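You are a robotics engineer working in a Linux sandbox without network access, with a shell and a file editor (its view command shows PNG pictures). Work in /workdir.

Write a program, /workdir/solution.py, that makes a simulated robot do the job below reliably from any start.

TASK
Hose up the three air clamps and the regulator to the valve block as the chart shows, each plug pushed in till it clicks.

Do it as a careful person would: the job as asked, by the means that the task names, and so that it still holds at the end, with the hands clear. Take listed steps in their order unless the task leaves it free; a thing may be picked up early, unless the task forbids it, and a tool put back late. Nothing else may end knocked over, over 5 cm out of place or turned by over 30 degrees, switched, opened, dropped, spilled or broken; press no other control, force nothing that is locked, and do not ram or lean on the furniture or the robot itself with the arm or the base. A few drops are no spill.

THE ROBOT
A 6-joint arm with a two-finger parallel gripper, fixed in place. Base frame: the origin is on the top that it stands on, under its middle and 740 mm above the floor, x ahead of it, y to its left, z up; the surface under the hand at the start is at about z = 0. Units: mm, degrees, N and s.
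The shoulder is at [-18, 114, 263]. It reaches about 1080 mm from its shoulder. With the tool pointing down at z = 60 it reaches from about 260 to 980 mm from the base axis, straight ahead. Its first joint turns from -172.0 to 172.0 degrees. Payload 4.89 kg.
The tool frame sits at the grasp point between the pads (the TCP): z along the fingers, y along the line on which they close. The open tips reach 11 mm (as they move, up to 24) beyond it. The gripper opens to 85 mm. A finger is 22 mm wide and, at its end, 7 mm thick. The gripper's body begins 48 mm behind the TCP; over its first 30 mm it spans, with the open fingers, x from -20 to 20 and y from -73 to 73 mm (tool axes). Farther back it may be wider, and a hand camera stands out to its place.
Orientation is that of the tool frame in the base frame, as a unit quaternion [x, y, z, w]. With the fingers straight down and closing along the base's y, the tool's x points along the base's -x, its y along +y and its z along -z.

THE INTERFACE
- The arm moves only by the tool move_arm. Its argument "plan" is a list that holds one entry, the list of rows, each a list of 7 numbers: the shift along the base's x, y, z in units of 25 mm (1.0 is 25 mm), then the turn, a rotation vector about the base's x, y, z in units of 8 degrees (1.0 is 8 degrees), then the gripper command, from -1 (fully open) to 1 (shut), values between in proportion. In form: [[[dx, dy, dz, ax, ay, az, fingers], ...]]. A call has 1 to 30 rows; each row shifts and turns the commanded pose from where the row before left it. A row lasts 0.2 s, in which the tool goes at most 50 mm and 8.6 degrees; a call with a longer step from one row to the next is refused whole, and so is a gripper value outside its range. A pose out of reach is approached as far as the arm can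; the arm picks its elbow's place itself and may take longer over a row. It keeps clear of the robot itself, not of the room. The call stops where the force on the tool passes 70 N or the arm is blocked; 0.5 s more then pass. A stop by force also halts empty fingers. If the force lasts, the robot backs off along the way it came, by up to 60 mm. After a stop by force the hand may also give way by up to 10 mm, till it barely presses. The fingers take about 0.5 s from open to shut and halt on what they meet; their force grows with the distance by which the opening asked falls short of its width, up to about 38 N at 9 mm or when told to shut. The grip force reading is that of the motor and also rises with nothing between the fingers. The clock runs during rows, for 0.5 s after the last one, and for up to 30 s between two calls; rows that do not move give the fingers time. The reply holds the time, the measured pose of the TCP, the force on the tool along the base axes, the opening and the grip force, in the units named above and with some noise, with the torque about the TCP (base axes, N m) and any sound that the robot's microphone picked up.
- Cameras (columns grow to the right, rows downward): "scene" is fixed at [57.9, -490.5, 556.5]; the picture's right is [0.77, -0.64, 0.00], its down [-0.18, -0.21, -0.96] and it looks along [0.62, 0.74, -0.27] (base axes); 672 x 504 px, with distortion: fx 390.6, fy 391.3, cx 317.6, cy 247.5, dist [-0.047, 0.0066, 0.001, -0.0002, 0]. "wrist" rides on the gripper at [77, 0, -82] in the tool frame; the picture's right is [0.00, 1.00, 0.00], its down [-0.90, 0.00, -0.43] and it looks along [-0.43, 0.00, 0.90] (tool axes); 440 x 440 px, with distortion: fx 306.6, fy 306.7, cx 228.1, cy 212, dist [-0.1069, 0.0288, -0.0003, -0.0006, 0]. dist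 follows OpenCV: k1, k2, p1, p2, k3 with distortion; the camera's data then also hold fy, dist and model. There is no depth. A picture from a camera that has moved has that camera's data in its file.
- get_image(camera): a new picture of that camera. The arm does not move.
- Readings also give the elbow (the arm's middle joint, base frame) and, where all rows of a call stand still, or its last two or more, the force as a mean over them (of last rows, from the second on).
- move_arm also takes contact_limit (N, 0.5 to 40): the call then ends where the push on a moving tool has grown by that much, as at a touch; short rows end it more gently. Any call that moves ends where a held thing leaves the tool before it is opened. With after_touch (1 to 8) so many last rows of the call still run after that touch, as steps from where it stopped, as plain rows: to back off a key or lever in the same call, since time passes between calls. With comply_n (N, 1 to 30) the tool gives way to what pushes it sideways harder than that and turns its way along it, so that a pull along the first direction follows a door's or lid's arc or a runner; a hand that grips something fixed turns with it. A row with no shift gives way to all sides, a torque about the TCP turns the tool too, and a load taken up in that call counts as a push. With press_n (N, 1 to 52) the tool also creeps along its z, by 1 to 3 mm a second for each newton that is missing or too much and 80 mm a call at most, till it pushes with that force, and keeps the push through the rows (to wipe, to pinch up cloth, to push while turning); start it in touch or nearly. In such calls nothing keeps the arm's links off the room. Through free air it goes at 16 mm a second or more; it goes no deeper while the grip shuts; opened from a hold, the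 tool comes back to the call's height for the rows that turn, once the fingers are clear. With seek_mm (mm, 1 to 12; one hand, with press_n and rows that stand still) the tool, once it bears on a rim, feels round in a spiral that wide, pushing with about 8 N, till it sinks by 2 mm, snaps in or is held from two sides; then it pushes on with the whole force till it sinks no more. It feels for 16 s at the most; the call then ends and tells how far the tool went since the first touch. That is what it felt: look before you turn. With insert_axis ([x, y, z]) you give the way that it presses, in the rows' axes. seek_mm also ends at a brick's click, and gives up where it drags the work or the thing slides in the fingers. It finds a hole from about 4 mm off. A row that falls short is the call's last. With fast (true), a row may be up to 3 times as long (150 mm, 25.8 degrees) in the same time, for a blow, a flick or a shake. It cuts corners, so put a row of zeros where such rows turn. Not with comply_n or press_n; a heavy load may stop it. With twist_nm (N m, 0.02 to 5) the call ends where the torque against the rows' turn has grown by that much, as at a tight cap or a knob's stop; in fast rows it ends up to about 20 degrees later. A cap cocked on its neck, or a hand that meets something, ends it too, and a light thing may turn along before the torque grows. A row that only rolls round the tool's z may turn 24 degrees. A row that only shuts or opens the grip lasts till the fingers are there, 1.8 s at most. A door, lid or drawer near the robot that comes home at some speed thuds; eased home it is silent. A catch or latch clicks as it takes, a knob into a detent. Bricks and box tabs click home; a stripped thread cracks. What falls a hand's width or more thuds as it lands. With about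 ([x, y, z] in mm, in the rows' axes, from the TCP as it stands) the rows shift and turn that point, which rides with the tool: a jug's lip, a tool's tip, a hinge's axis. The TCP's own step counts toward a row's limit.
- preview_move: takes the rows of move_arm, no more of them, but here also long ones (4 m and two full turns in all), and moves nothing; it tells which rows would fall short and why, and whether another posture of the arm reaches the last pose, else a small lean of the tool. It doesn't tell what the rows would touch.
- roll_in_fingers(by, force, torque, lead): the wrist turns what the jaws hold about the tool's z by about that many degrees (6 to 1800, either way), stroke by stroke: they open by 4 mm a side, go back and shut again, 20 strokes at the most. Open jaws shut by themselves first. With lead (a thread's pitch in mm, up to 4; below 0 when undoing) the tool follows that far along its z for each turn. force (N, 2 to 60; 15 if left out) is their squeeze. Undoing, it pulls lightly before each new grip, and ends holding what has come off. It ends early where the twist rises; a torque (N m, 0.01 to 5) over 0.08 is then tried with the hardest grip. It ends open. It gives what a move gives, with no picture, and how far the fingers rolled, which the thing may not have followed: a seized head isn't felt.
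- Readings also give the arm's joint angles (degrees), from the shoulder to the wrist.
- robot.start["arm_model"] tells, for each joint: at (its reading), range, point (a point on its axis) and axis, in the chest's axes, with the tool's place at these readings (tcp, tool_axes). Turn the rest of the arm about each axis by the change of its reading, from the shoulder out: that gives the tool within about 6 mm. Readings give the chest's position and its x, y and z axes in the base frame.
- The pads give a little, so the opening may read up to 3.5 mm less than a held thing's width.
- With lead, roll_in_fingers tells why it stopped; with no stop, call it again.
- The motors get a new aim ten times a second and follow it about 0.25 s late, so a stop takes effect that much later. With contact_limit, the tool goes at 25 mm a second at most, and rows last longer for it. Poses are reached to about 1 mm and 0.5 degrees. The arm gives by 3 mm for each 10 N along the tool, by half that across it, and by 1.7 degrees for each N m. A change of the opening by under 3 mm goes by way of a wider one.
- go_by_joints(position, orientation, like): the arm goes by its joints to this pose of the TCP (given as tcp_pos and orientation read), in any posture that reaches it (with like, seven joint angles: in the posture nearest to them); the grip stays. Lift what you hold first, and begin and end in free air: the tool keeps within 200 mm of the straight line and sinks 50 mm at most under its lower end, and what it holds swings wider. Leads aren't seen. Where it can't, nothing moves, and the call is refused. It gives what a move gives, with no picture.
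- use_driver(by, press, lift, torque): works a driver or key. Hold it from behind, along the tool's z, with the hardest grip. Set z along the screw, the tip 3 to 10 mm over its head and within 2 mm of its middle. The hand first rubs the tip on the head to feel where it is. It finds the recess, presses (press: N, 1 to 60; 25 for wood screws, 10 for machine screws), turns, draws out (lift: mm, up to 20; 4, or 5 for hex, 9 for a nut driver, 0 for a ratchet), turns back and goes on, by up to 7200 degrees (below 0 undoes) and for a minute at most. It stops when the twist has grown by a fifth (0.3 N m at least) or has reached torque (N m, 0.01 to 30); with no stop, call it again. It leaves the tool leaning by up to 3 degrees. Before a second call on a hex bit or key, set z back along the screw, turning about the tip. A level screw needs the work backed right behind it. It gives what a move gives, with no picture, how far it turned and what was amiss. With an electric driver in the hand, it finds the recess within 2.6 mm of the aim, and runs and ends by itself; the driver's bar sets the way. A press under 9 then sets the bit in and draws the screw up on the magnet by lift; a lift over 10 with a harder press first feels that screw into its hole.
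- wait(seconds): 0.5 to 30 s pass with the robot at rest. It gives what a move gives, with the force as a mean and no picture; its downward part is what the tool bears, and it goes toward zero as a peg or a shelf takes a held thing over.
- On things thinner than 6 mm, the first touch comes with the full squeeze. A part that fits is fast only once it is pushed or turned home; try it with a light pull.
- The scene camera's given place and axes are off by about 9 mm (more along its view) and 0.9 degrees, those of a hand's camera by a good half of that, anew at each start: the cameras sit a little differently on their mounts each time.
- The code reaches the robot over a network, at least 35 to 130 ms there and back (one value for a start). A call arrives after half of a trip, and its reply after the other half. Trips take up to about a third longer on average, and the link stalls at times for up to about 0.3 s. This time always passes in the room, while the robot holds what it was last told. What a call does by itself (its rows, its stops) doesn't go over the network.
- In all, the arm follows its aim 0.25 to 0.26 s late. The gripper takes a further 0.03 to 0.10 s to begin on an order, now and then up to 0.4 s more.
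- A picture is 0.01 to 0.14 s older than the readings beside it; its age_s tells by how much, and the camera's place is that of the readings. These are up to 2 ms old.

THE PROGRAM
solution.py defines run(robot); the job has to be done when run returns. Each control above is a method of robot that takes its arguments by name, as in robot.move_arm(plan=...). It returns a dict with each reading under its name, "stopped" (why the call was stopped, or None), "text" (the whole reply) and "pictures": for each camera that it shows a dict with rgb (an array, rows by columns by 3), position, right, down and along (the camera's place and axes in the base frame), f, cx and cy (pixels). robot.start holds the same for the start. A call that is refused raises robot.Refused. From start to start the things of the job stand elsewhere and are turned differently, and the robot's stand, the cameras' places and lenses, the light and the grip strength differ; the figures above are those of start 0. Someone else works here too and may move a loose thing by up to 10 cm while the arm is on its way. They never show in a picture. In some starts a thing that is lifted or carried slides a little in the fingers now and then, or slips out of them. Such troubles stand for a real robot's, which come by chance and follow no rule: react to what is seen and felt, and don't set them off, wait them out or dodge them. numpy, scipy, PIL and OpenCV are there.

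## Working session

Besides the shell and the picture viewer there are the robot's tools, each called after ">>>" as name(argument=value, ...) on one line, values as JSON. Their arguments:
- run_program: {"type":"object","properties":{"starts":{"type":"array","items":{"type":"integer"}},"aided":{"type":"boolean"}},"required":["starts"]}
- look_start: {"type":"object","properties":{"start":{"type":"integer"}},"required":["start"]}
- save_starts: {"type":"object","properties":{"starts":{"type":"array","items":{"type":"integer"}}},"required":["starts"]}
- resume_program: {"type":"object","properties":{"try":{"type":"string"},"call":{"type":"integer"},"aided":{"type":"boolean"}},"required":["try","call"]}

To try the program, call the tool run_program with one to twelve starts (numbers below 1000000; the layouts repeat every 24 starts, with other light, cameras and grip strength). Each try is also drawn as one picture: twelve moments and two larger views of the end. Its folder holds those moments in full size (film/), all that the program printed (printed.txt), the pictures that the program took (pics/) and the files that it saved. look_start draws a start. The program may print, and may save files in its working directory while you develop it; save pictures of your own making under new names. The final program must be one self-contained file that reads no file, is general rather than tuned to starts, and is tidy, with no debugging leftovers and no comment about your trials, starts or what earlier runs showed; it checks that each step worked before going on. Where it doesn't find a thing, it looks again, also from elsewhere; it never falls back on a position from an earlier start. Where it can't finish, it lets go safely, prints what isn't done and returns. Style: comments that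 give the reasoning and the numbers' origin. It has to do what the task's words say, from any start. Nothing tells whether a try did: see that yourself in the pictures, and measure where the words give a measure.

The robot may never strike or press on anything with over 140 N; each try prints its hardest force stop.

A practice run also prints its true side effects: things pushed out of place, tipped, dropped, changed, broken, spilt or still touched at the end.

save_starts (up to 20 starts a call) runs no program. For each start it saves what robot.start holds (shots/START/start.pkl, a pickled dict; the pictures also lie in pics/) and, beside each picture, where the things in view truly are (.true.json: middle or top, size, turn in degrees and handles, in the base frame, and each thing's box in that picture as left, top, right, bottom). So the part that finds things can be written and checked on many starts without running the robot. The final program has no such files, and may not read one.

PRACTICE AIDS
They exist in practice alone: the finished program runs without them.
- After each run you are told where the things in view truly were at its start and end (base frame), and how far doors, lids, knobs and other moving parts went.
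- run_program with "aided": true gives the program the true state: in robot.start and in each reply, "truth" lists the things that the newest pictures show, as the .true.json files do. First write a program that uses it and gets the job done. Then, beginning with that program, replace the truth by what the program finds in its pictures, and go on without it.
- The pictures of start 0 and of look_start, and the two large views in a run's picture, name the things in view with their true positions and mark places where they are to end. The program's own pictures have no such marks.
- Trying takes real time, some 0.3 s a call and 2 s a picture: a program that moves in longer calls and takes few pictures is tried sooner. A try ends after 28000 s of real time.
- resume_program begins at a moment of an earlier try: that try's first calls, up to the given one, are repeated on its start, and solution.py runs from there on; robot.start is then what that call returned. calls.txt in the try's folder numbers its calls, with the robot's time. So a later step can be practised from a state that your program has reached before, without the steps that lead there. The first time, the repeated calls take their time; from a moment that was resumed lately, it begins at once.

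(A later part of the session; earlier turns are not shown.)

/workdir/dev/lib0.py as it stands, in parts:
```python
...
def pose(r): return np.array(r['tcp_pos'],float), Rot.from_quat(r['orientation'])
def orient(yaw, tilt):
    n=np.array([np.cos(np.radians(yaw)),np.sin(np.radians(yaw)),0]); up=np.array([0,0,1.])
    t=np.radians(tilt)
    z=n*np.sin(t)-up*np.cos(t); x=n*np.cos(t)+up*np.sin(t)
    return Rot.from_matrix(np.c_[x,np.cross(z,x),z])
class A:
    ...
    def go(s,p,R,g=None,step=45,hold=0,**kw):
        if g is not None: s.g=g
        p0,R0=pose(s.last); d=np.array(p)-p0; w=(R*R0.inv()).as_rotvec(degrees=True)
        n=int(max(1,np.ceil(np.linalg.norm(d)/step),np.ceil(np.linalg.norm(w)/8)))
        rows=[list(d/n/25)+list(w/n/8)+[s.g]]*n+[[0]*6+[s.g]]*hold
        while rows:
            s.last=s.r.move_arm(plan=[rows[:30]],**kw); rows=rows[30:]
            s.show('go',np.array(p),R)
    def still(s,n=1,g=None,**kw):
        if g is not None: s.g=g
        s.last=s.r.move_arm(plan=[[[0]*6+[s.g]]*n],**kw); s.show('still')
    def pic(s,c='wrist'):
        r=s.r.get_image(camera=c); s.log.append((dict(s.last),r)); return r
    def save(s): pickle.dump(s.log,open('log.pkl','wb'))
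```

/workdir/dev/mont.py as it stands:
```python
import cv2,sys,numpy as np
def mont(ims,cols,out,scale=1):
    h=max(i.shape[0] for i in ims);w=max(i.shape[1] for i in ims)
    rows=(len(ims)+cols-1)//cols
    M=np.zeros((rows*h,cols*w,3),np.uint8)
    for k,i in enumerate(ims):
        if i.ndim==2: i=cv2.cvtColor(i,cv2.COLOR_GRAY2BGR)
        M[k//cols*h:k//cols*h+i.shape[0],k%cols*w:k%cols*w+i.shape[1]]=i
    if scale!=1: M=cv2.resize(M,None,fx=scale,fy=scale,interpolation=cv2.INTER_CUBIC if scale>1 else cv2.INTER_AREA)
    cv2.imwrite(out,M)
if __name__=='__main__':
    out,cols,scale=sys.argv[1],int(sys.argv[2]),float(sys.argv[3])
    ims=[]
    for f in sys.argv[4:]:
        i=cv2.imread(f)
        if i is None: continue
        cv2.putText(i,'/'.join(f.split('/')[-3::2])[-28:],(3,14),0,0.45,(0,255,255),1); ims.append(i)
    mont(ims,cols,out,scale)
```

```bash
cd /workdir; head -n 24 runs/005_start6/printed.txt | cut -c1-220; cat runs/005_start6/pics/0{1,2}*wrist.json | head -c 700; python3 dev/mont.py dev/m1.png 4 1 $(ls runs/005_start6/pics/*wrist.png | tail -n 16); python3 -c "
import cv2,glob
f=sorted(glob.glob('runs/005_start6/pics/*scene.png'))
cv2.imwrite('dev/z.png',cv2.resize(cv2.hconcat([cv2.imread(x)[100:450,200:600] for x in f[1:]]),None,fx=2,fy=2,interpolation=cv2.INTER_CUBIC))"
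```

```text
go 3.0 [ 301.  -299.7  330.9] err [1.  0.3 0.9] [-0.01  0.18 -0.04] F [0.3, 0.0, 0.5] T [-0.02, -0.05, 0.03] op 85.0 0.0 None []
still 3.7 [ 300.9 -300.1  331. ] err None None F [1.0, -0.1, -0.2] T [-0.02, -0.05, 0.06] op 85.0 0.0 None ['mean force: [0.02, -0.04, 0.04]']
still 4.4 [ 300.9 -300.1  330.9] err None None F [0.1, 0.4, -0.6] T [-0.01, -0.02, -0.03] op 85.0 0.0 None ['mean force: [-0.23, -0.08, -0.12]']
w 6.0 [ 300.9 -300.1  330.9] err None None F [-0.2, -0.8, 0.8] T [0.02, 0.0, 0.0] op 85.0 0.0 None ['mean force: [-0.03, -0.1, -0.25]']
taken 
go 8.6 [ 649.3 -302.9  331.4] err [-0.7 -2.9  1.4] [-0.09 -0.03 -0.25] F [0.3, 0.6, -0.1] T [0.01, 0.01, 0.0] op 85.0 0.0 None ['mean force: [1.06, 0.0, 0.31]']
still 9.4 [ 649.2 -303.   331.6] err None None F [0.2, 0.0, 0.2] T [0.03, 0.01, 0.0] op 85.0 0.1 None ['mean force: [0.13, 0.0, -0.17]']
go 12.4 [ 299.8 -197.5   77.6] err [-0.2  2.5 -2.4] [ 0.05 -0.03  0.07] F [0.4, 0.7, 1.0] T [-0.03, 0.03, 0.01] op 85.0 0.0 None ['mean force: [-0.57, -0.28, -0.48]']
still 13.2 [ 300.  -197.7   77.7] err None None F [0.3, 0.3, -1.0] T [0.01, -0.02, 0.03] op 85.0 0.0 None ['mean force: [-0.05, -0.07, -0.39]']
go 15.0 [ 449.  -202.6   79.7] err [-1.  -2.6 -0.3] [-0.1  -0.03  0.07] F [1.0, 0.3, -0.3] T [0.01, 0.02, 0.01] op 85.0 0.0 None ['mean force: [0.56, 0.18, -0.18]']
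still 15.7 [ 448.8 -202.6   79.7] err None None F [0.1, 0.3, 0.5] T [-0.01, 0.01, 0.02] op 85.0 0.1 None ['mean force: [-0.02, -0.08, 0.03]']
go 17.5 [ 602.8 -198.5   79.7] err [ 2.8  1.5 -0.3] [-0.1  -0.03  0.07] F [0.4, -0.1, -0.4] T [0.0, 0.0, 0.01] op 85.0 0.1 None ['mean force: [0.9, 0.03, 0.3]']
still 18.2 [ 602.7 -198.6   79.8] err None None F [0.7, 0.7, 0.2] T [0.02, 0.02, -0.02] op 85.0 0.0 None ['mean force: [0.07, -0.31, 0.25]']
go 20.0 [ 747.3 -198.9   80.3] err [-2.7  1.1  0.3] [ 0.33  0.17 -0.19] F [0.2, 0.1, 0.9] T [-0.01, -0.01, 0.04] op 85.0 0.2 None ['mean force: [0.85, 0.09, 0.12]']
still 20.8 [ 747.2 -199.1   80.3] err None None F [-0.1, 0.2, 0.2] T [0.03, 0.0, -0.02] op 85.0 0.1 None ['mean force: [-0.2, 0.18, 0.39]']
go 22.6 [ 700.5 -219.5  100.3] err [0.5 0.5 0.3] [-0.31  0.19  0.31] F [-0.8, -0.3, 0.6] T [0.01, 0.03, 0.01] op 85.0 0.1 None ['mean force: [-0.23, 0.26, 0.0]']
still 23.3 [ 700.5 -219.5  100.2] err None None F [-0.6, 0.3, 0.5] T [-0.06, -0.03, -0.03] op 85.0 0.1 None ['mean force: [0.16, -0.18, -0.18]']
go 25.9 [ 650.5 -250.1   99.8] err [ 0.5 -0.1 -0.2] [ 0.53 -0.03 -0.33] F [0.7, -0.5, -0.1] T [0.03, 0.0, 0.0] op 85.0 0.1 None ['mean force: [-0.29, -0.04, 0.13]']
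still 26.6 [ 650.6 -250.1   99.8] err None None F [-0.2, 0.4, -0.3] T [0.02, -0.03, -0.01] op 85.0 0.1 None ['mean force: [0.3, 0.25, 0.04]']
go 28.4 [ 549.4 -221.7   69.6] err [-0.6 -1.7 -0.4] [-0.05 -0.17  0.12] F [-0.9, -0.5, 0.4] T [0.0, 0.0, -0.02] op 85.0 0.1 None ['mean force: [-0.55, 0.01, 0.2]']
still 29.2 [ 549.5 -221.7   69.5] err None None F [0.2, 0.3, 0.3] T [0.01, -0.04, -0.01] op 85.0 0.1 None ['mean force: [-0.41, -0.24, -0.04]']
go 32.4 [ 401.1 -218.6   70.1] err [1.1 1.4 0.1] [ 0.18 -0.13  0.24] F [-0.1, -0.6, 0.0] T [0.0, -0.02, -0.02] op 85.0 0.0 None ['mean force: [-0.15, -0.27, -0.13]']
still 33.1 [ 401.1 -218.5   70.1] err None None F [-0.2, 0.6, 0.3] T [0.02, -0.03, -0.05] op 85.0 0.1 None ['mean force: [0.24, 0.34, -0.07]']
go 35.3 [ 449.  -218.4   70.9] err [-1.   1.6  0.9] [-0.44  0.03 -0.18] F [0.4, 0.7, 0.0] T [-0.01, -0.01, -0.01] op 85.0 0.0 None ['mean force: [0.17, 0.07, 0.21]']
{"position": [300.1, -200.5, 189.0], "right": [1.0, 0.0029, 0.0021], "down": [0.0034, -0.9429, -0.3328], "along": [0.001, 0.3328, -0.943], "f": 306.6, "cx": 228.1, "cy": 212.0, "fy": 306.7, "dist": [-0.1069, 0.0288, -0.0003, -0.0006, 0], "model": "radial", "age_s": 0.031}{"position": [449.0, -205.2, 190.8], "right": [1.0, 0.0029, 0.0021], "down": [0.0033, -0.9428, -0.3333], "along": [0.001, 0.3333, -0.9428], "f": 306.6, "cx": 228.1, "cy": 212.0, "fy": 306.7, "dist": [-0.1069, 0.0288, -0.0003, -0.0006, 0], "model": "radial", "age_s": 0.033}{"position": [602.9, -201.4, 190.9], "right": [1.0, 0.0029, 0.0021], "down": [0.0034, -0.9427, -0.3337], "along": [0.001, 0.3337, -0.9427], "f": 306.6, "cx
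```

View /workdir/dev/m1.png

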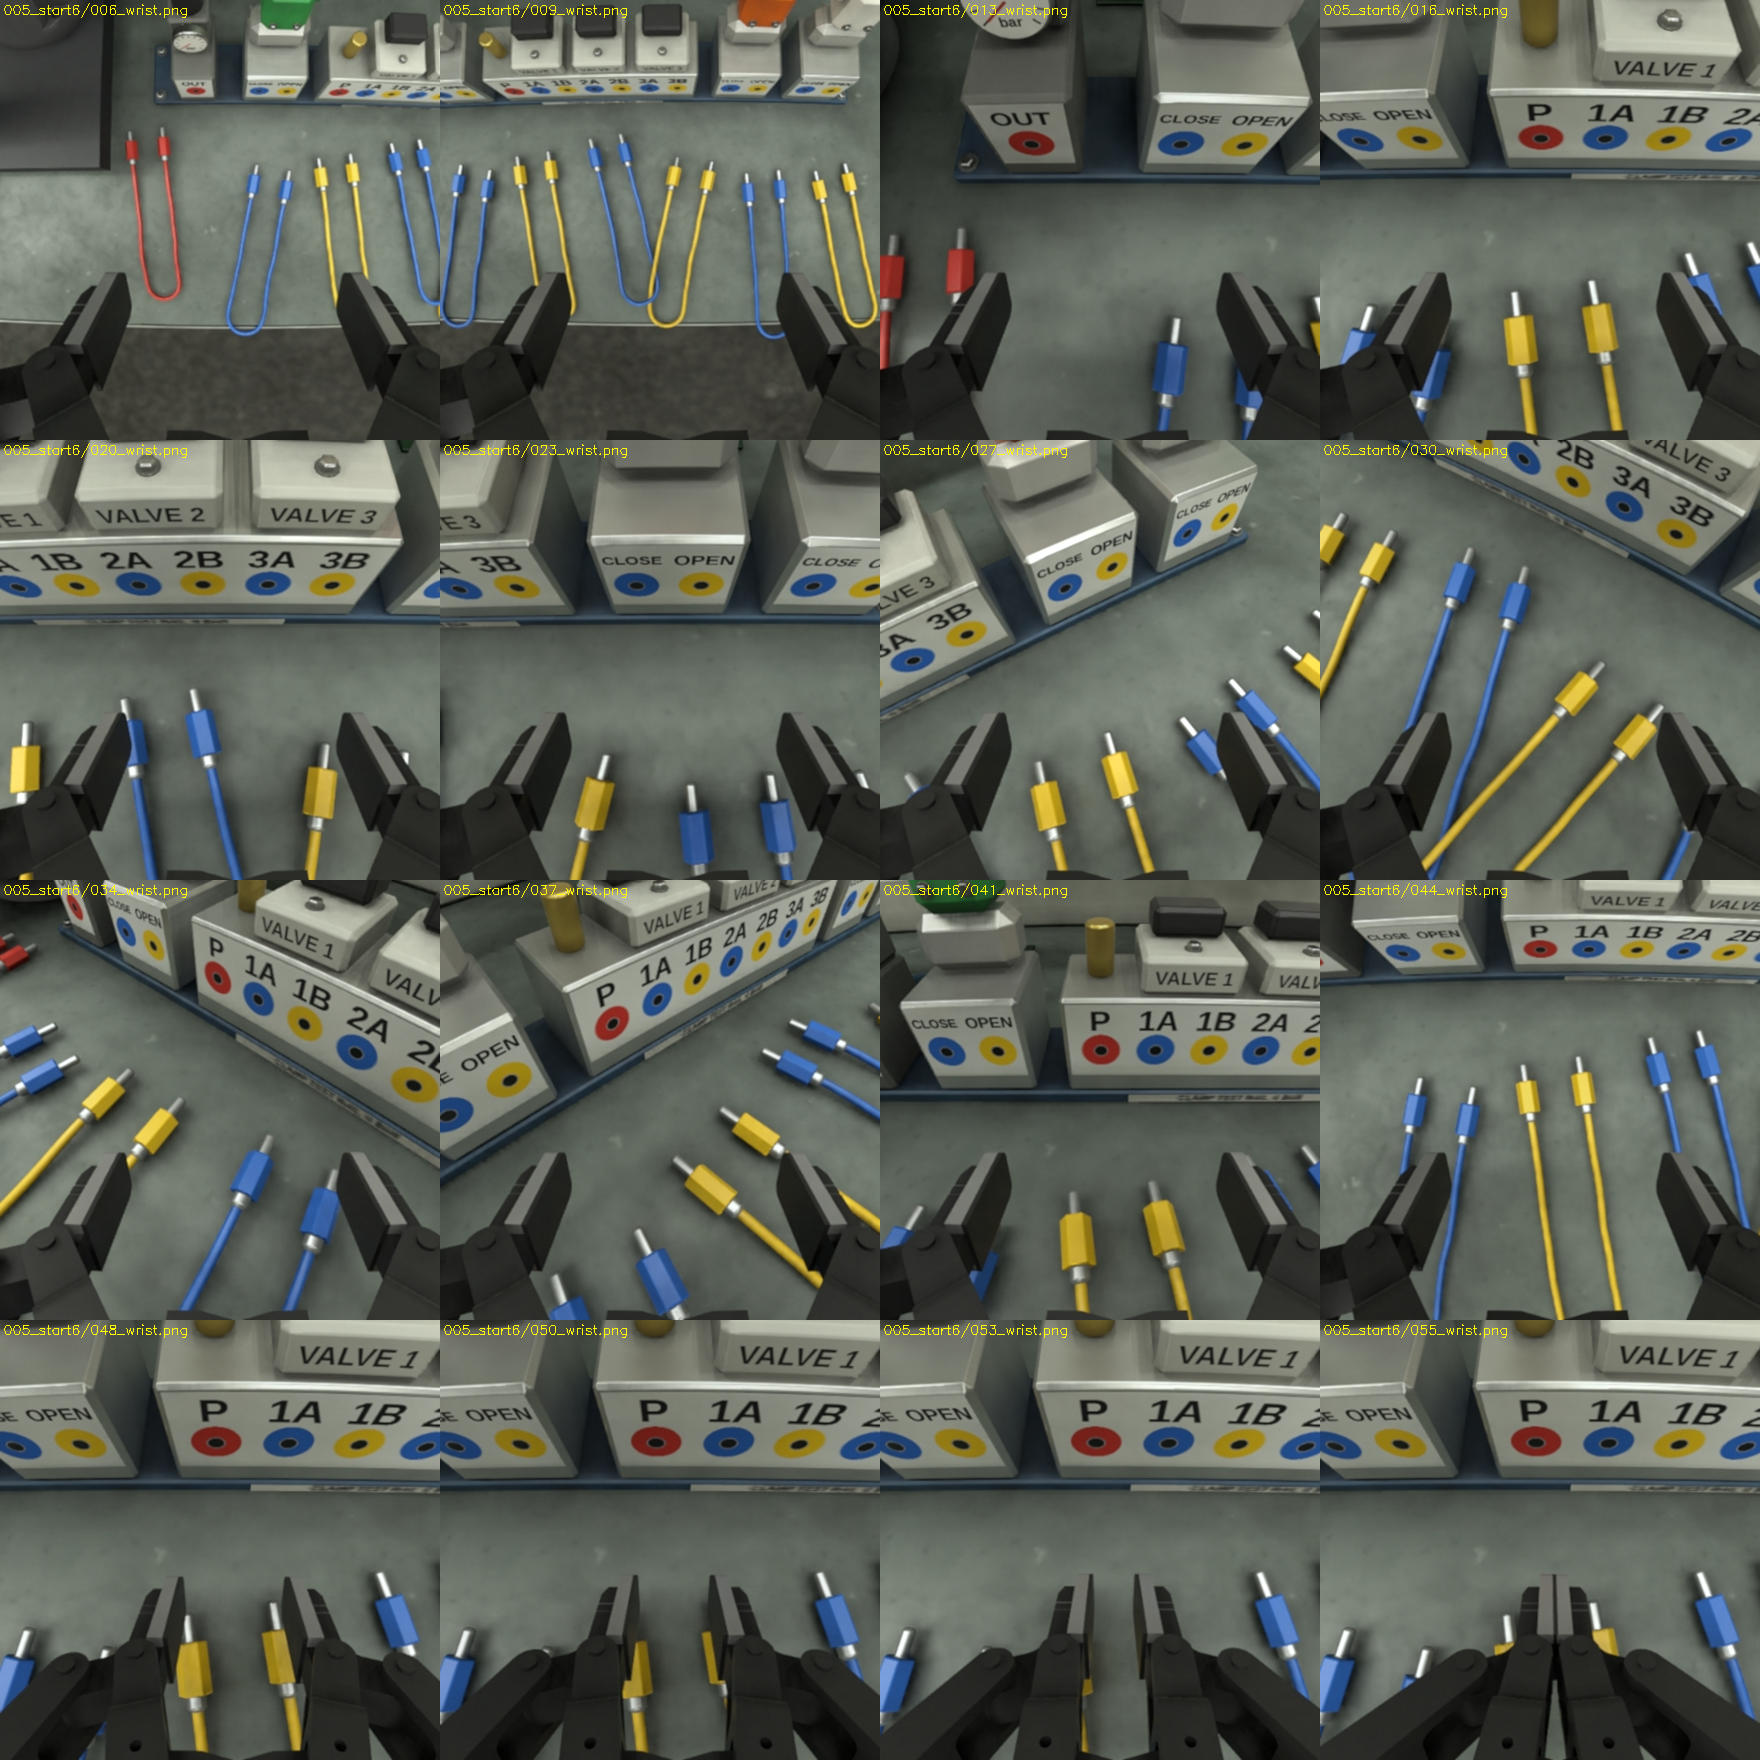

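View /workdir/dev/z.png

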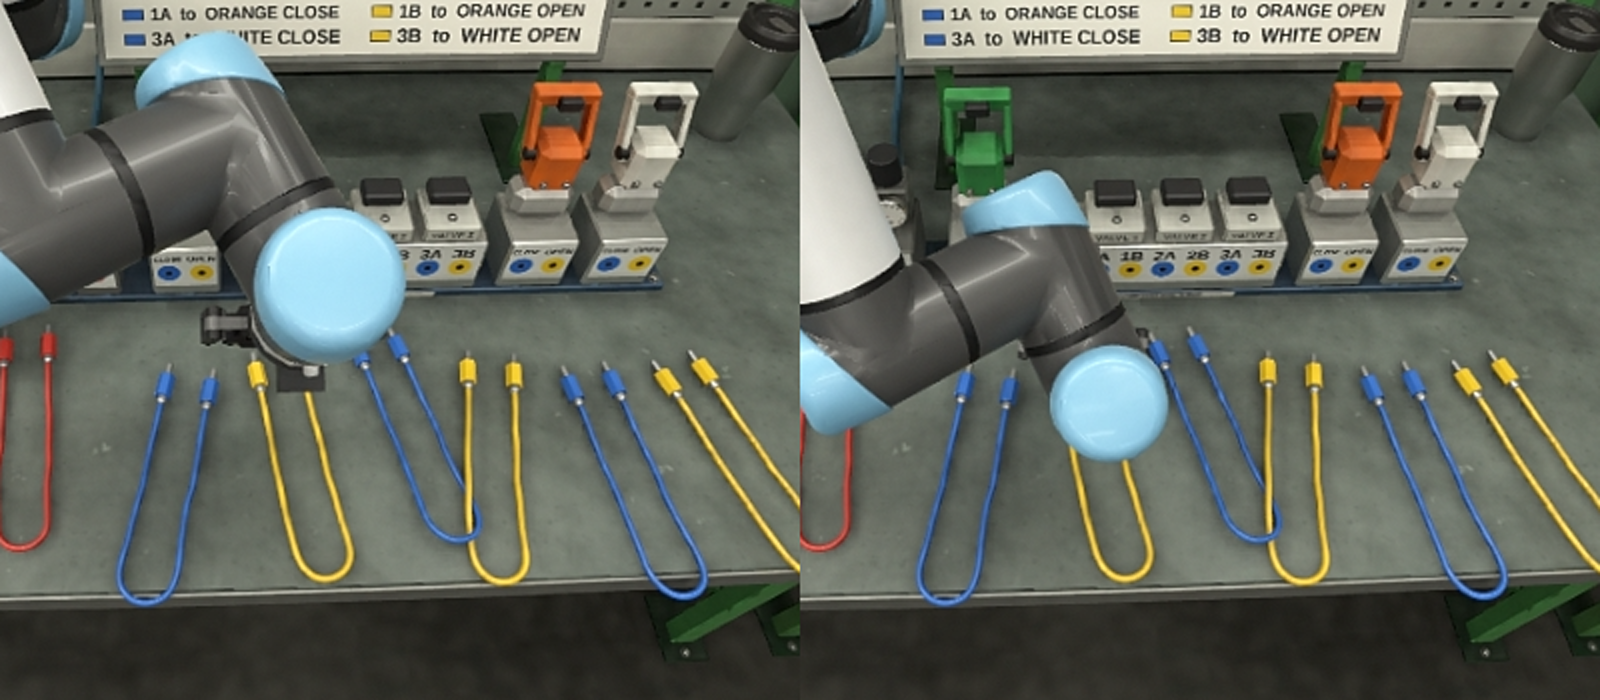

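```bash
cd /workdir; cat > dev/ba0.py <<'E'
import pickle,sys,cv2
sys.path.insert(0,'dev')
from lib0 import *
from scipy.optimize import least_squares
log=pickle.load(open('runs/005_start6/log.pkl','rb'))
def K(p): return np.array([[p['f'],0,p['cx']],[0,p['fy'],p['cy']],[0,0,1]])
def masks(rgb):
    hsv=cv2.cvtColor(rgb,cv2.COLOR_RGB2HSV).astype(int);h,s,v=hsv[...,0],hsv[...,1],hsv[...,2]
    return dict(r=((h<6)|(h>170))&(s>100)&(v>50),y=(h>17)&(h<33)&(s>100)&(v>70),b=(h>100)&(h<120)&(s>90)&(v>70))
views=[]
for last,r in log:
    if 'wrist' not in r['pictures']: continue
    p=r['pictures']['wrist']; P,R=pose(last)
    Rc=np.c_[p['right'],p['down'],p['along']]
    print(R.inv().apply(p['position']-P),Rot.from_matrix(R.as_matrix().T@Rc).as_rotvec(degrees=True))
    obs=[]
    for c,m in masks(p['rgb']).items():
        cs,hi=cv2.findContours(m.astype(np.uint8),cv2.RETR_CCOMP,cv2.CHAIN_APPROX_NONE)
        for k,cn in enumerate(cs):
            if hi[0][k][3]>=0 or hi[0][k][2]<0 or len(cn)<40: continue
            e=cv2.fitEllipse(cn)
            if abs(cv2.contourArea(cn)/(np.pi/4*e[1][0]*e[1][1])-1)>0.03 or cn.min()<1 or cn.max()>438: continue
            q=cv2.undistortPoints(cn.astype(float),K(p),p['dist'])[:,0]
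            x,y=q.T; v=np.linalg.svd(np.c_[x*x,x*y,y*y,x,y,np.ones(len(x))],full_matrices=False)[2][-1]
            C=np.array([[v[0],v[1]/2,v[3]/2],[v[1]/2,v[2],v[4]/2],[v[3]/2,v[4]/2,v[5]]])
            ce=np.linalg.solve(C,Rc.T@[0,1,0]); ce/=ce[2]
            d=Rc@ce; X=p['position']+d*(28-p['position'][2])/d[2]
            obs.append((c,ce[:2],X,max(e[1])))
    views.append((p['position'],Rc,obs))
allx=sorted([(o[2][0],o[0]) for v in views for o in v[2] if o[2][1]>-130])
cl=[[allx[0][0]]]
for x,c in allx[1:]:
    if x-cl[-1][-1]>12: cl.append([])
    cl[-1].append(x)
xs=np.array([np.mean(c) for c in cl]); print(xs,[len(c) for c in cl])
O=[(v[0],v[1],o[1],np.argmin(abs(xs-o[2][0])),o[3]) for v in views for o in v[2] if o[2][1]>-130]
def res(x):
    dR=Rot.from_rotvec(x[3:6],degrees=True).as_matrix(); X=x[6:].reshape(-1,3); out=[]
    for P,Rc,q,i,_ in O:
        c=(Rc@dR).T@(X[i]-P-Rc@x[:3]); out+=list((c[:2]/c[2]-q)*306)
    return np.array(out)
s=least_squares(res,np.r_[np.zeros(6),np.c_[xs,xs*0-90,xs*0+28].ravel()],loss='soft_l1',f_scale=0.5)
print(s.x[:6],np.std(s.fun)); X=s.x[6:].reshape(-1,3); print(X); print(np.linalg.norm(X-X[0],axis=1)); print(np.diff(np.linalg.norm(X-X[0],axis=1)))
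print([round(o[4]/306*(o[1].T@(X[o[3]]-o[0]))[2],1) for o in O[::4]])
print(np.sqrt(np.diag(np.linalg.inv(s.jac.T@s.jac)))[:12]*0.3)
print(s.fun.reshape(-1,2)[::3].T)
E
python3 dev/ba0.py
```

```text
[ 77.18   0.28 -80.87] [-20.08 -19.95  88.26]
[ 76.81   0.29 -80.65] [-19.98 -19.9   88.18]
[ 76.58   0.16 -80.82] [-19.98 -19.94  88.26]
[ 76.58   0.26 -80.54] [-19.96 -19.91  88.26]
[ 76.43   0.26 -80.68] [-19.94 -19.9   88.27]
[ 76.7    0.38 -80.45] [-19.94 -20.01  88.22]
[ 76.51   0.14 -80.76] [-19.91 -19.84  88.29]
[ 76.37   0.44 -80.79] [-20.07 -19.98  88.3 ]
[ 76.49   0.25 -80.95] [-20.07 -20.03  88.18]
[ 76.24   0.27 -80.8 ] [-19.79 -20.07  88.25]
[ 76.39   0.7  -81.21] [-19.82 -20.04  88.25]
[ 76.76   0.4  -80.68] [-19.97 -19.96  88.26]
[ 76.42   0.76 -80.82] [-19.84 -19.97  88.26]
[ 76.42   0.76 -80.82] [-19.84 -19.97  88.26]
[ 76.42   0.86 -80.82] [-19.85 -19.97  88.26]
[ 76.42   0.86 -80.82] [-19.84 -19.97  88.26]
[253.09 309.32 328.7  346.89 370.2  427.14 445.42 467.61 485.8  507.88 531.91 578.87 621.59 659.72 700.61 730.85 770.61 841.79 884.34] [1, 1, 3, 2, 9, 1, 8, 1, 8, 2, 11, 8, 4, 5, 1, 2, 2, 2, 1]
[-9.74 -4.45 -7.71 -0.46  1.69  0.4 ] 4.942968652308584
[[ 245.02  -88.33   18.68]
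 [ 313.17  -92.13   35.16]
 [ 338.23 -109.74   52.39]
 [ 344.77  -90.15   23.54]
 [ 372.45 -109.5    52.43]
 [ 449.68 -119.15   60.37]
 [ 440.14 -109.91   53.54]
 [ 451.9   -67.44   12.07]
 [ 476.56 -108.34   51.63]
 [ 512.37 -107.58   49.55]
 [ 532.71  -83.56   17.06]
 [ 577.23  -86.37   17.87]
 [ 616.57  -95.07   32.44]
 [ 657.81 -106.43   48.87]
 [ 719.03  -86.58   27.7 ]
 [ 725.95 -111.76   56.81]
 [ 760.58 -112.61   58.15]
 [ 822.56 -113.49   59.64]
 [ 940.63  -60.84  -17.22]]
[  0.    70.22 101.4   99.88 133.51 211.12 199.38 208.03 234.72 269.81 287.73 332.22 371.86 414.28 474.1  483.   517.63 579.54 697.07]
[ 70.22  31.18  -1.52  33.63  77.61 -11.74   8.65  26.69  35.08  17.93  44.48  39.65  42.42  59.82   8.9   34.64  61.9  117.54]
[np.float64(29.1), np.float64(30.7), np.float64(23.5), np.float64(26.7), np.float64(23.0), np.float64(36.2), np.float64(23.9), np.float64(22.1), np.float64(29.8), np.float64(24.3), np.float64(23.6), np.float64(24.6), np.float64(23.7), np.float64(27.9), np.float64(22.9), np.float64(22.9), np.float64(22.9), np.float64(22.9)]
[       1.07        0.5         0.52        0.09        0.27        0.1   6829879.78 18049608.79 27681533.56 19839513.28 12763548.82 11884770.93]
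[[  0.    -0.43   0.67   0.07 -12.01   0.03  -0.09   1.27  -0.56   0.2   -0.05  -0.    -0.02  -0.    16.08   2.75  -2.03  -3.42   7.95   0.1    0.62   0.62   0.12  -0.08]
 [ -0.     0.21  -0.03   0.04  -2.12   0.15   0.36  -0.13   0.82   1.6   -0.1    0.     1.16   0.    -9.    13.79  -0.69   0.03  -0.97   0.13   0.03   0.02  -0.25   0.18]]/workdir/dev/ba0.py:45: RuntimeWarning: invalid value encountered in sqrt
  print(np.sqrt(np.diag(np.linalg.inv(s.jac.T@s.jac)))[:12]*0.3)
```

```bash
cd /workdir; sed -i 's/(28-p/(43-p/; s/xs\*0+28/xs*0+43/; s/^        print(R.inv.*//; s/^    print(R.inv.*//; s/>-130/>-140/g' dev/ba0.py; python3 dev/ba0.py
```

```text
[257.47 338.79 375.29 444.66 481.08 517.53 553.64 589.82 626.33 662.45 730.16 766.46 831.46 868.78] [1, 5, 10, 9, 9, 10, 7, 5, 4, 5, 2, 2, 2, 1]
[-1.23 -2.57 -5.32 -0.37 -0.29  0.07] 0.1939187472777108
[[ 247.42  -92.32   21.46]
 [ 337.9  -109.68   49.38]
 [ 373.84 -109.68   49.28]
 [ 442.89 -109.7    49.46]
 [ 478.86 -109.8    49.67]
 [ 514.87 -109.82   49.68]
 [ 550.8  -109.65   49.5 ]
 [ 586.79 -109.72   49.54]
 [ 622.76 -109.71   49.55]
 [ 658.83 -109.64   49.49]
 [ 727.91 -109.49   49.33]
 [ 763.83 -109.69   49.64]
 [ 827.67 -109.87   49.97]
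 [ 881.18  -97.47   32.69]]
[  0.    96.27 130.6  198.23 233.81 269.5  305.17 340.97 376.79 412.73 481.61 517.47 581.22 633.88]
[96.27 34.33 67.63 35.58 35.69 35.67 35.8  35.82 35.93 68.88 35.86 63.75 52.66]
[np.float64(28.6), np.float64(24.8), np.float64(23.7), np.float64(23.6), np.float64(24.5), np.float64(28.2), np.float64(23.7), np.float64(23.9), np.float64(23.6), np.float64(24.7), np.float64(23.8), np.float64(24.8), np.float64(23.8), np.float64(24.1), np.float64(23.5), np.float64(23.5), np.float64(23.6), np.float64(23.5)]
[2.18e-01 1.89e-01 1.97e-01 3.83e-02 5.03e-02 2.37e-02 5.43e+08 1.12e+09 1.88e+09 1.59e-01 1.66e-01 2.83e-01]
[[ 0.    0.14  0.08 -0.09 -0.02 -0.01  0.17  0.11 -0.07 -0.12  0.52  0.33  0.44 -0.07 -0.05  0.1   0.16 -0.28 -0.47  0.02 -0.   -0.02 -0.32 -0.2 ]
 [ 0.    0.08  0.03 -0.1   0.12 -0.02 -0.12 -0.05  0.08 -0.29 -0.02 -0.1  -0.34 -0.03 -0.14  0.2   0.25  0.13  0.13 -0.04  0.02 -0.   -0.14 -0.02]]/workdir/dev/ba0.py:45: RuntimeWarning: invalid value encountered in sqrt
  print(np.sqrt(np.diag(np.linalg.inv(s.jac.T@s.jac)))[:12]*0.3)
```

```bash
cd /workdir; cat >> dev/lib0.py <<'E'
    def fine(s,p,R,tol=0.45,**kw):
        for i in range(8):
            s.go(p,R,**kw); p0,R0=pose(s.last)
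            if np.linalg.norm(p0-p)<tol*1.5: break
def dirv(yaw): return np.array([np.cos(np.radians(yaw)),np.sin(np.radians(yaw)),0])
def G(w): return 1-2*w/85
E
cat > solution.py <<'E'
import sys; sys.path.insert(0,'/workdir/dev')
from lib0 import *
def run(robot):
    a=A(robot)
    R=orient(90,45)
    a.go([290,-200,120],R,g=G(16)); a.go([290,-200,32],R,hold=2)
    a.go([290,-200,15],R,step=2,contact_limit=3); a.still(2)
    a.go([290,-200,80],R,g=G(32))
    corner=np.array([11*-1,0,23.7])
    def tcp(tip,yaw,R):  # tip of stem -> tcp
        c=np.array(tip)-dirv(yaw)*(15+19)+[0,0,-6.5]
        return c-R.apply(corner)
    R=orient(80,45); tip=np.array([334,-224,7.5])+25*dirv(80)
    p=tcp(tip,80,R)
    a.go(p+[0,0,40],R); a.pic(); a.fine(p+[0,0,12],R); a.go(p,R,step=5); a.pic()
    a.still(4,g=1); a.pic()
    a.go(p+[0,0,42],R,step=15); a.pic()
    R=orient(90,45); p=tcp([337.9,-109.7-6,49.5],90,R)
    a.go(p-[0,15,0],R,step=20);a.pic(); a.fine(p,R); a.pic(); a.pic('scene')
    for i in range(12):
        a.go(p+[0,2*(i+1),0],R,hold=2)
        if a.last['ft_force'][1]<-30: break
    a.pic()
    a.still(3,g=G(28)); a.pic()
    a.go(p+[0,0,100],R,step=20); a.go([350,-280,300],orient(90,25),g=-1); a.pic(); a.pic('scene')
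    print(a.log[-1][1]['truth'])
    a.save()
E
```

```text
(no output)
```

>>> run_program(starts=[6], aided=true)

```text
start 6: the program ran to its end; ended at 35 s after 38 calls; force stops 0; side effects: none; picture: runs/006_start6/film.png
truly, at the start (base frame, mm): red air hose middle [195.0, -299.0, 4.0]; red hose plug middle [158.0, -176.0, 8.0], turned 6.0 degrees; red hose plug middle [204.0, -171.0, 8.0], turned 6.0 degrees; blue air hose middle [334.0, -353.0, 4.0]; blue hose plug middle [334.0, -224.0, 8.0], turned -10.0 degrees; blue hose plug middle [380.0, -232.0, 8.0], turned -10.0 degrees; yellow air hose middle [471.0, -336.0, 4.0]; yellow hose plug middle [430.0, -214.0, 8.0], turned 8.0 degrees; yellow hose plug middle [476.0, -207.0, 8.0], turned 8.0 degrees; blue air hose middle [591.0, -310.0, 7.0]; blue hose plug middle [540.0, -190.0, 8.0], turned 14.0 degrees; blue hose plug middle [584.0, -183.0, 8.0], turned 14.0 degrees; yellow air hose middle [654.0, -344.0, 6.0]; yellow hose plug middle [654.0, -217.0, 8.0], turned -12.0 degrees; yellow hose plug middle [703.0, -223.0, 8.0], turned -12.0 degrees; blue air hose middle [796.0, -364.0, 4.0]
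truly, at the end (base frame, mm): red air hose middle [195.0, -299.0, 4.0]; red hose plug middle [158.0, -176.0, 8.0], turned 6.0 degrees; red hose plug middle [204.0, -171.0, 8.0], turned 6.0 degrees; blue air hose middle [351.0, -251.0, 19.0]; blue hose plug middle [337.0, -119.0, 50.0], turned 1.0 degrees; blue hose plug middle [411.0, -137.0, 8.0], turned -13.0 degrees; yellow air hose middle [471.0, -336.0, 4.0]; yellow hose plug middle [430.0, -214.0, 8.0], turned 8.0 degrees; yellow hose plug middle [476.0, -207.0, 8.0], turned 8.0 degrees; blue air hose middle [591.0, -310.0, 7.0]; blue hose plug middle [540.0, -190.0, 8.0], turned 14.0 degrees; blue hose plug middle [584.0, -183.0, 8.0], turned 14.0 degrees; yellow air hose middle [654.0, -344.0, 6.0]; yellow hose plug middle [654.0, -217.0, 8.0], turned -12.0 degrees; yellow hose plug middle [703.0, -223.0, 8.0], turned -12.0 degrees; blue air hose middle [796.0, -364.0, 4.0]
06, 0.0, -0.01] op 85.3 0.1 None []
[{'name': 'red air hose', 'centre': [195.0, -299.0, 4.0], 'corners': [[188.0, -389.0, 3.0], [221.0, -387.0, 3.0], [207.0, -193.0, 8.0], [160.0, -198.0, 8.0]], 'top_z': 8.0}, {'name': 'red hose plug', 'centre': [158.0, -176.0, 8.0], 'size': [17.0, 15.0, 50.0], 'yaw': 6.0, 'tilt': 90, 'foot_top_z': [0.0, 15.0]}, {'name': 'red hose plug', 'centre': [204.0, -171.0, 8.0], 'size': [17.0, 15.0, 50.0], 'yaw': 6.0, 'tilt': 90, 'foot_top_z': [0.0, 15.0]}, {'name': 'blue air hose', 'centre': [351.0, -251.0, 19.0], 'corners': [[348.0, -337.0, 6.0], [405.0, -159.0, 8.0], [338.0, -142.0, 50.0], [313.0, -329.0, 13.0]], 'top_z': 50.0}, {'name': 'blue hose plug', 'centre': [337.0, -119.0, 50.0], 'size': [17.0, 15.0, 50.0], 'yaw': 1.0, 'tilt': 90, 'foot_top_z': [43.0, 58.0]}, {'name': 'blue hose plug', 'centre': [411.0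, -137.0, 8.0], 'size': [17.0, 15.0, 50.0], 'yaw': -13.0, 'tilt': 90, 'foot_top_z': [-1.0, 17.0]}, {'name': 'yellow air hose', 'centre': [471.0, -336.0, 4.0], 'corners': [[469.0, -425.0, 3.0], [501.0, -422.0, 3.0], [479.0, -229.0, 8.0], [433.0, -236.0, 8.0]], 'top_z': 8.0}, {'name': 'yellow hose plug', 'centre': [430.0, -214.0, 8.0], 'size': [17.0, 15.0, 50.0], 'yaw': 8.0, 'tilt': 90, 'foot_top_z': [0.0, 15.0]}, {'name': 'yellow hose plug', 'centre': [476.0, -207.0, 8.0], 'size': [17.0, 15.0, 50.0], 'yaw': 8.0, 'tilt': 90, 'foot_top_z': [0.0, 15.0]}, {'name': 'blue air hose', 'centre': [591.0, -310.0, 7.0], 'corners': [[593.0, -399.0, 15.0], [628.0, -388.0, 9.0], [590.0, -206.0, 8.0], [546.0, -212.0, 8.0]], 'top_z': 15.0}, {'name': 'blue hose plug', 'centre': [540.0, -190.0, 8.0], 'size': [17.0, 15.0, 50.0], 'yaw': 14.0, 'tilt': 90, 'foot_top_z': [0.0, 15.0]}, {'name': 'blue hose plug', 'centre': [584.0, -183.0, 8.0], 'size': [17.0, 15.0, 50.0], 'yaw': 14.0, 'tilt': 90, 'foot_top_z': [0.0, 16.0]}, {'name': 'yellow air hose', 'centre': [654.0, -344.0, 6.0], 'corners': [[656.0, -434.0, 3.0], [698.0, -245.0, 8.0], [650.0, -239.0, 10.0], [624.0, -429.0, 3.0]], 'top_z': 10.0}, {'name': 'yellow hose plug', 'centre': [654.0, -217.0, 8.0], 'size': [17.0, 15.0, 50.0], 'yaw': -12.0, 'tilt': 86, 'foot_top_z': [-1.0, 17.0]}, {'name': 'yellow hose plug', 'centre': [703.0, -223.0, 8.0], 'size': [17.0, 15.0, 50.0], 'yaw': -12.0, 'tilt': 90, 'foot_top_z': [0.0, 15.0]}, {'name': 'blue air hose', 'centre': [796.0, -364.0, 4.0], 'corners': [[789.0, -453.0, 3.0], [825.0, -444.0, 3.0], [809.0, -258.0, 8.0], [762.0, -263.0, 8.0]], 'top_z': 8.0}]
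```

```bash
cd /workdir; grep -v "^\[{" runs/006_start6/printed.txt | cut -c1-260;  python3 dev/mont.py dev/m1.png 3 1 $(ls runs/006_start6/pics/*wrist.png | tail -n 9)
```

```text
go 3.2 [ 289.5 -199.6  120.9] err [-0.5  0.4  0.9] [ 0.18  0.11 -0.04] F [0.3, -0.1, 0.7] T [-0.03, -0.05, 0.03] op 15.6 0.0 None []
go 4.5 [ 288.1 -201.    30.3] err [-1.9 -1.  -1.7] [-0.1  -0.03  0.07] F [-0.1, 0.1, -0.5] T [0.0, 0.02, -0.02] op 15.6 0.1 None ['mean force: [-0.4, 0.16, -0.89]']
go 6.0 [ 290.8 -201.6   25. ] err [ 0.8 -1.6 10. ] [-0.18  0.04  0.11] F [-0.1, -0.7, -0.4] T [0.02, 0.0, 0.0] op 15.6 0.0 stopped in row 5: the force on the tool changed by as much as was asked; the commanded pose now lies on the row's line, as far along as t
still 7.0 [ 290.8 -201.5   25. ] err None None F [0.1, -0.1, -0.4] T [0.01, -0.01, 0.0] op 15.6 0.0 None ['mean force: [-0.01, -0.26, 0.5]']
go 7.9 [ 289.6 -198.5   81. ] err [-0.4  1.5  1. ] [-0.18 -0.11  0.04] F [-0.1, 0.4, 0.2] T [0.0, 0.0, -0.01] op 31.7 0.1 None []
go 8.8 [ 331.  -242.2   64.2] err [ 0.12 -0.49 -1.34] [ 0.52  0.   -0.08] F [-0.4, 0.8, -0.2] T [0.02, -0.03, -0.03] op 31.7 0.1 None []
go 9.6 [ 331.3 -242.1   37.8] err [ 0.42 -0.39  0.26] [ 0.07 -0.18 -0.17] F [0.3, -0.3, -0.1] T [0.01, 0.03, -0.01] op 31.7 0.0 None []
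go 10.8 [ 330.4 -241.4   24.9] err [-0.48  0.31 -0.64] [-0.26  0.23  0.16] F [0.8, -0.1, -0.3] T [-0.01, 0.0, -0.07] op 31.7 0.0 None []
still 12.4 [ 330.3 -241.7   25.1] err None None F [0.3, -0.2, 0.2] T [0.01, 0.02, 0.0] op 17.1 42.8 None ['mean force: [-0.23, 0.21, 0.06]']
go 13.6 [ 331.9 -242.4   67.6] err [ 1.02 -0.69  0.06] [-0.01  0.11  0.21] F [-0.1, 0.2, -0.7] T [0.04, 0.01, 0.0] op 17.1 42.6 None []
go 15.0 [ 337.7 -172.2   67.9] err [-0.2   1.48  0.36] [ 0.   -0.37 -0.16] F [0.7, 0.4, 0.2] T [-0.01, 0.0, -0.01] op 17.1 42.6 None []
go 15.8 [ 338.  -159.3   67.6] err [ 0.1  -0.62  0.06] [ 0.    0.14 -0.12] F [-0.1, -0.1, -0.6] T [0.04, -0.06, 0.03] op 17.1 43.0 None []
go 17.0 [ 337.8 -157.3   67.3] err [-0.1  -0.62 -0.24] [ 0.    0.14 -0.12] F [0.6, -0.9, 0.3] T [0.02, 0.03, 0.0] op 17.1 42.9 None ['mean force: [-0.01, 0.09, -0.39]']
go 18.2 [ 338.1 -154.6   67.3] err [ 0.2   0.08 -0.24] [-0.03  0.13  0.32] F [0.2, -0.5, 0.0] T [0.02, 0.02, 0.02] op 17.1 42.5 None ['mean force: [0.02, -0.01, -0.45]']
go 19.3 [ 337.6 -152.8   68.4] err [-0.3  -0.12  0.86] [ 0.   -0.37 -0.16] F [-0.4, -0.2, -0.9] T [0.02, -0.01, 0.03] op 17.1 42.5 None ['mean force: [0.01, -0.07, -0.43]']
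go 20.5 [ 338.  -151.6   67.1] err [ 0.1  -0.92 -0.44] [ 0.    0.29 -0.06] F [-4.3, -3.4, 0.7] T [0.03, 0.06, 0.16] op 17.1 42.4 None ['mean force: [-3.26, -3.18, 1.22]']
go 21.6 [ 337.1 -148.7   67.3] err [-0.8  -0.02 -0.24] [ 0.15 -0.05  0.33] F [-3.1, -3.0, -0.2] T [-0.05, 0.03, 0.09] op 17.1 42.5 None ['mean force: [-3.69, -2.89, -0.35]']
go 22.8 [ 337.5 -146.6   67.2] err [-0.4   0.08 -0.34] [0.15 0.31 0.3 ] F [-6.2, -2.8, 0.3] T [-0.07, 0.11, 0.27] op 17.1 42.1 None ['mean force: [-6.24, -3.32, -0.34]']
go 23.9 [ 337.1 -144.9   67.6] err [-0.8  -0.22  0.06] [-0.43  0.06 -0.15] F [-6.3, -2.4, 0.5] T [-0.08, 0.13, 0.29] op 17.1 42.5 None ['mean force: [-7.24, -3.18, -1.5]']
go 25.2 [ 337.2 -143.2   67.5] err [-0.7  -0.52 -0.04] [ 0.   -0.14  0.12] F [-7.2, -5.3, -0.7] T [-0.16, 0.09, 0.28] op 17.1 42.6 None ['mean force: [-8.6, -6.12, -1.11]']
go 26.3 [ 337.8 -142.3   67.8] err [-0.1  -1.62  0.26] [-0.46 -0.01  0.44] F [-10.9, -9.9, -4.2] T [-0.32, 0.19, 0.41] op 17.1 42.7 None ['mean force: [-10.61, -9.02, -4.45]']
go 27.5 [ 337.5 -138.6   67.8] err [-0.4   0.08  0.26] [-0.1   0.03 -0.07] F [-13.0, -9.7, -3.6] T [-0.24, 0.26, 0.5] op 17.1 42.4 None ['mean force: [-12.75, -9.79, -2.55]', 'heard: snap']
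go 28.6 [ 337.4 -137.2   67.7] err [-0.5  -0.52  0.16] [-0.1  -0.06 -0.29] F [-12.5, -9.4, -2.9] T [-0.21, 0.24, 0.43] op 17.1 43.2 None ['mean force: [-12.51, -10.3, -2.14]']
go 29.8 [ 337.8 -137.2   67.7] err [-0.1  -2.52  0.16] [-0.03  0.19  0.17] F [-16.3, -16.0, -2.6] T [-0.33, 0.28, 0.46] op 17.1 42.9 None ['mean force: [-16.14, -15.97, -3.0]']
still 31.6 [ 337.6 -137.3   67.7] err None None F [-0.4, -0.2, 0.2] T [0.03, -0.01, 0.03] op 27.7 0.0 None ['mean force: [-0.19, 0.04, 0.05]']
go 33.4 [ 342.3 -152.   167.4] err [ 4.4   6.68 -0.14] [ 0.84 -0.31 -0.74] F [0.2, 0.8, -0.4] T [0.02, 0.0, 0.02] op 27.7 0.1 None []
go 34.9 [ 348.3 -280.   298.8] err [-1.7  0.  -1.2] [ 0.08 -0.04 -0.18] F [0.4, -0.7, -0.5] T [0.06, 0.0, -0.01] op 85.3 0.1 None []
```

View /workdir/dev/m1.png

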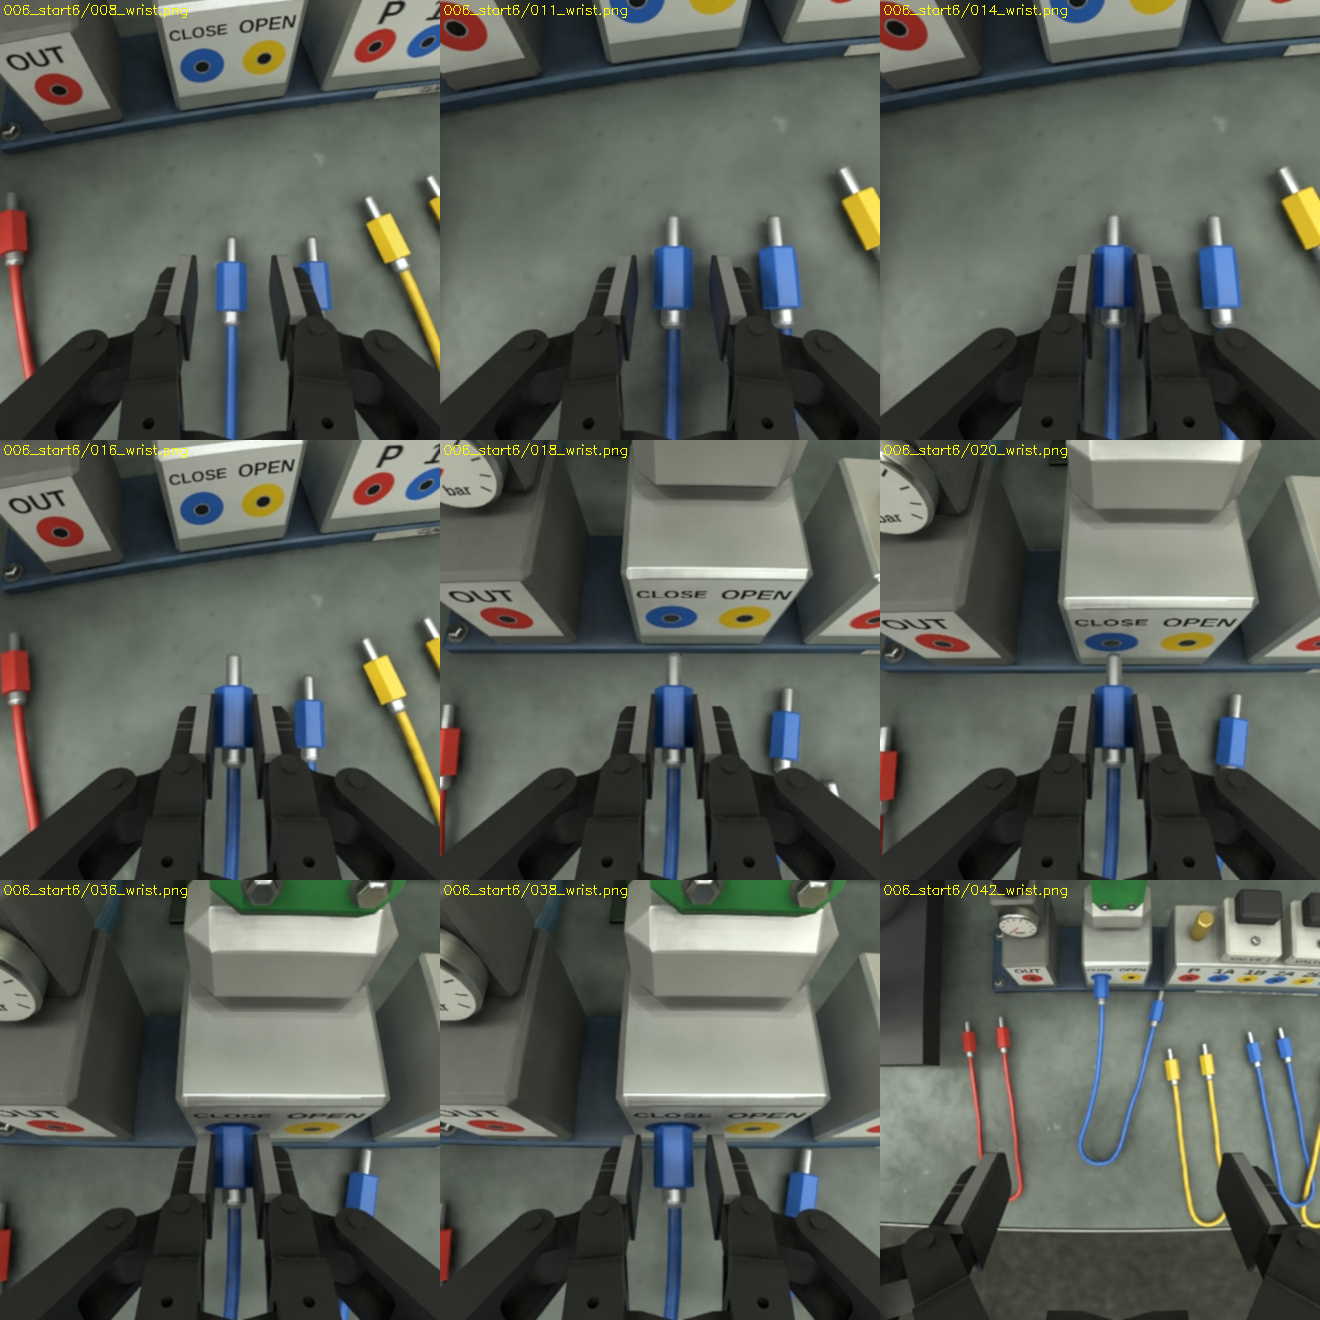

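```bash
cd /workdir; grep "stopped in" runs/006_start6/printed.txt; cat > solution.py <<'E'
import sys; sys.path.insert(0,'/workdir/dev')
from lib0 import *
def run(robot):
    P,R=pose(robot.start)
    def mv(d,w=(0,0,0),n=1,hold=0,tag='',**kw):
        nonlocal P,R
        d=np.array(d,float);w=np.array(w,float)
        r=robot.move_arm(plan=[[list(d/n/25)+list(w/n/8)+[0]]*n+[[0]*7]*hold],**kw)
        P=P+d;R=Rot.from_rotvec(w,degrees=True)*R
        p,q=pose(r); print(tag,d,w,n,hold,'->',p-P,(q*R.inv()).as_rotvec(degrees=True),r['clock'])
    mv(np.array([400,-250,100])-P,(orient(90,45)*R.inv()).as_rotvec(degrees=True),n=15)
    for k in range(3): mv([0,0,0])
    for k in range(5): mv([0,0.05,0])
    for k in range(5): mv([0,0.3,0])
    for k in range(5): mv([0,1,0])
    for k in range(5): mv([0,5,0])
    for k in range(4): mv([0,-5,0],n=5,hold=2)
    for k in range(4): mv([100,0,0],n=3); mv([0,0,0]); mv([0,0.05,0])
    for k in range(4): mv([-100,0,0],n=10)
    for k in range(4): mv([0,0,0],[0,0,5])
    for k in range(4): mv([0,0,-5],contact_limit=5)
E
```

```text
go 6.0 [ 290.8 -201.6   25. ] err [ 0.8 -1.6 10. ] [-0.18  0.04  0.11] F [-0.1, -0.7, -0.4] T [0.02, 0.0, 0.0] op 15.6 0.0 stopped in row 5: the force on the tool changed by as much as was asked; the commanded pose now lies on the row's line, as far along as the tool got ["stopped in row 5: the force on the tool changed by as much as was asked; the commanded pose now lies on the row's line, as far along as the tool got"]
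```

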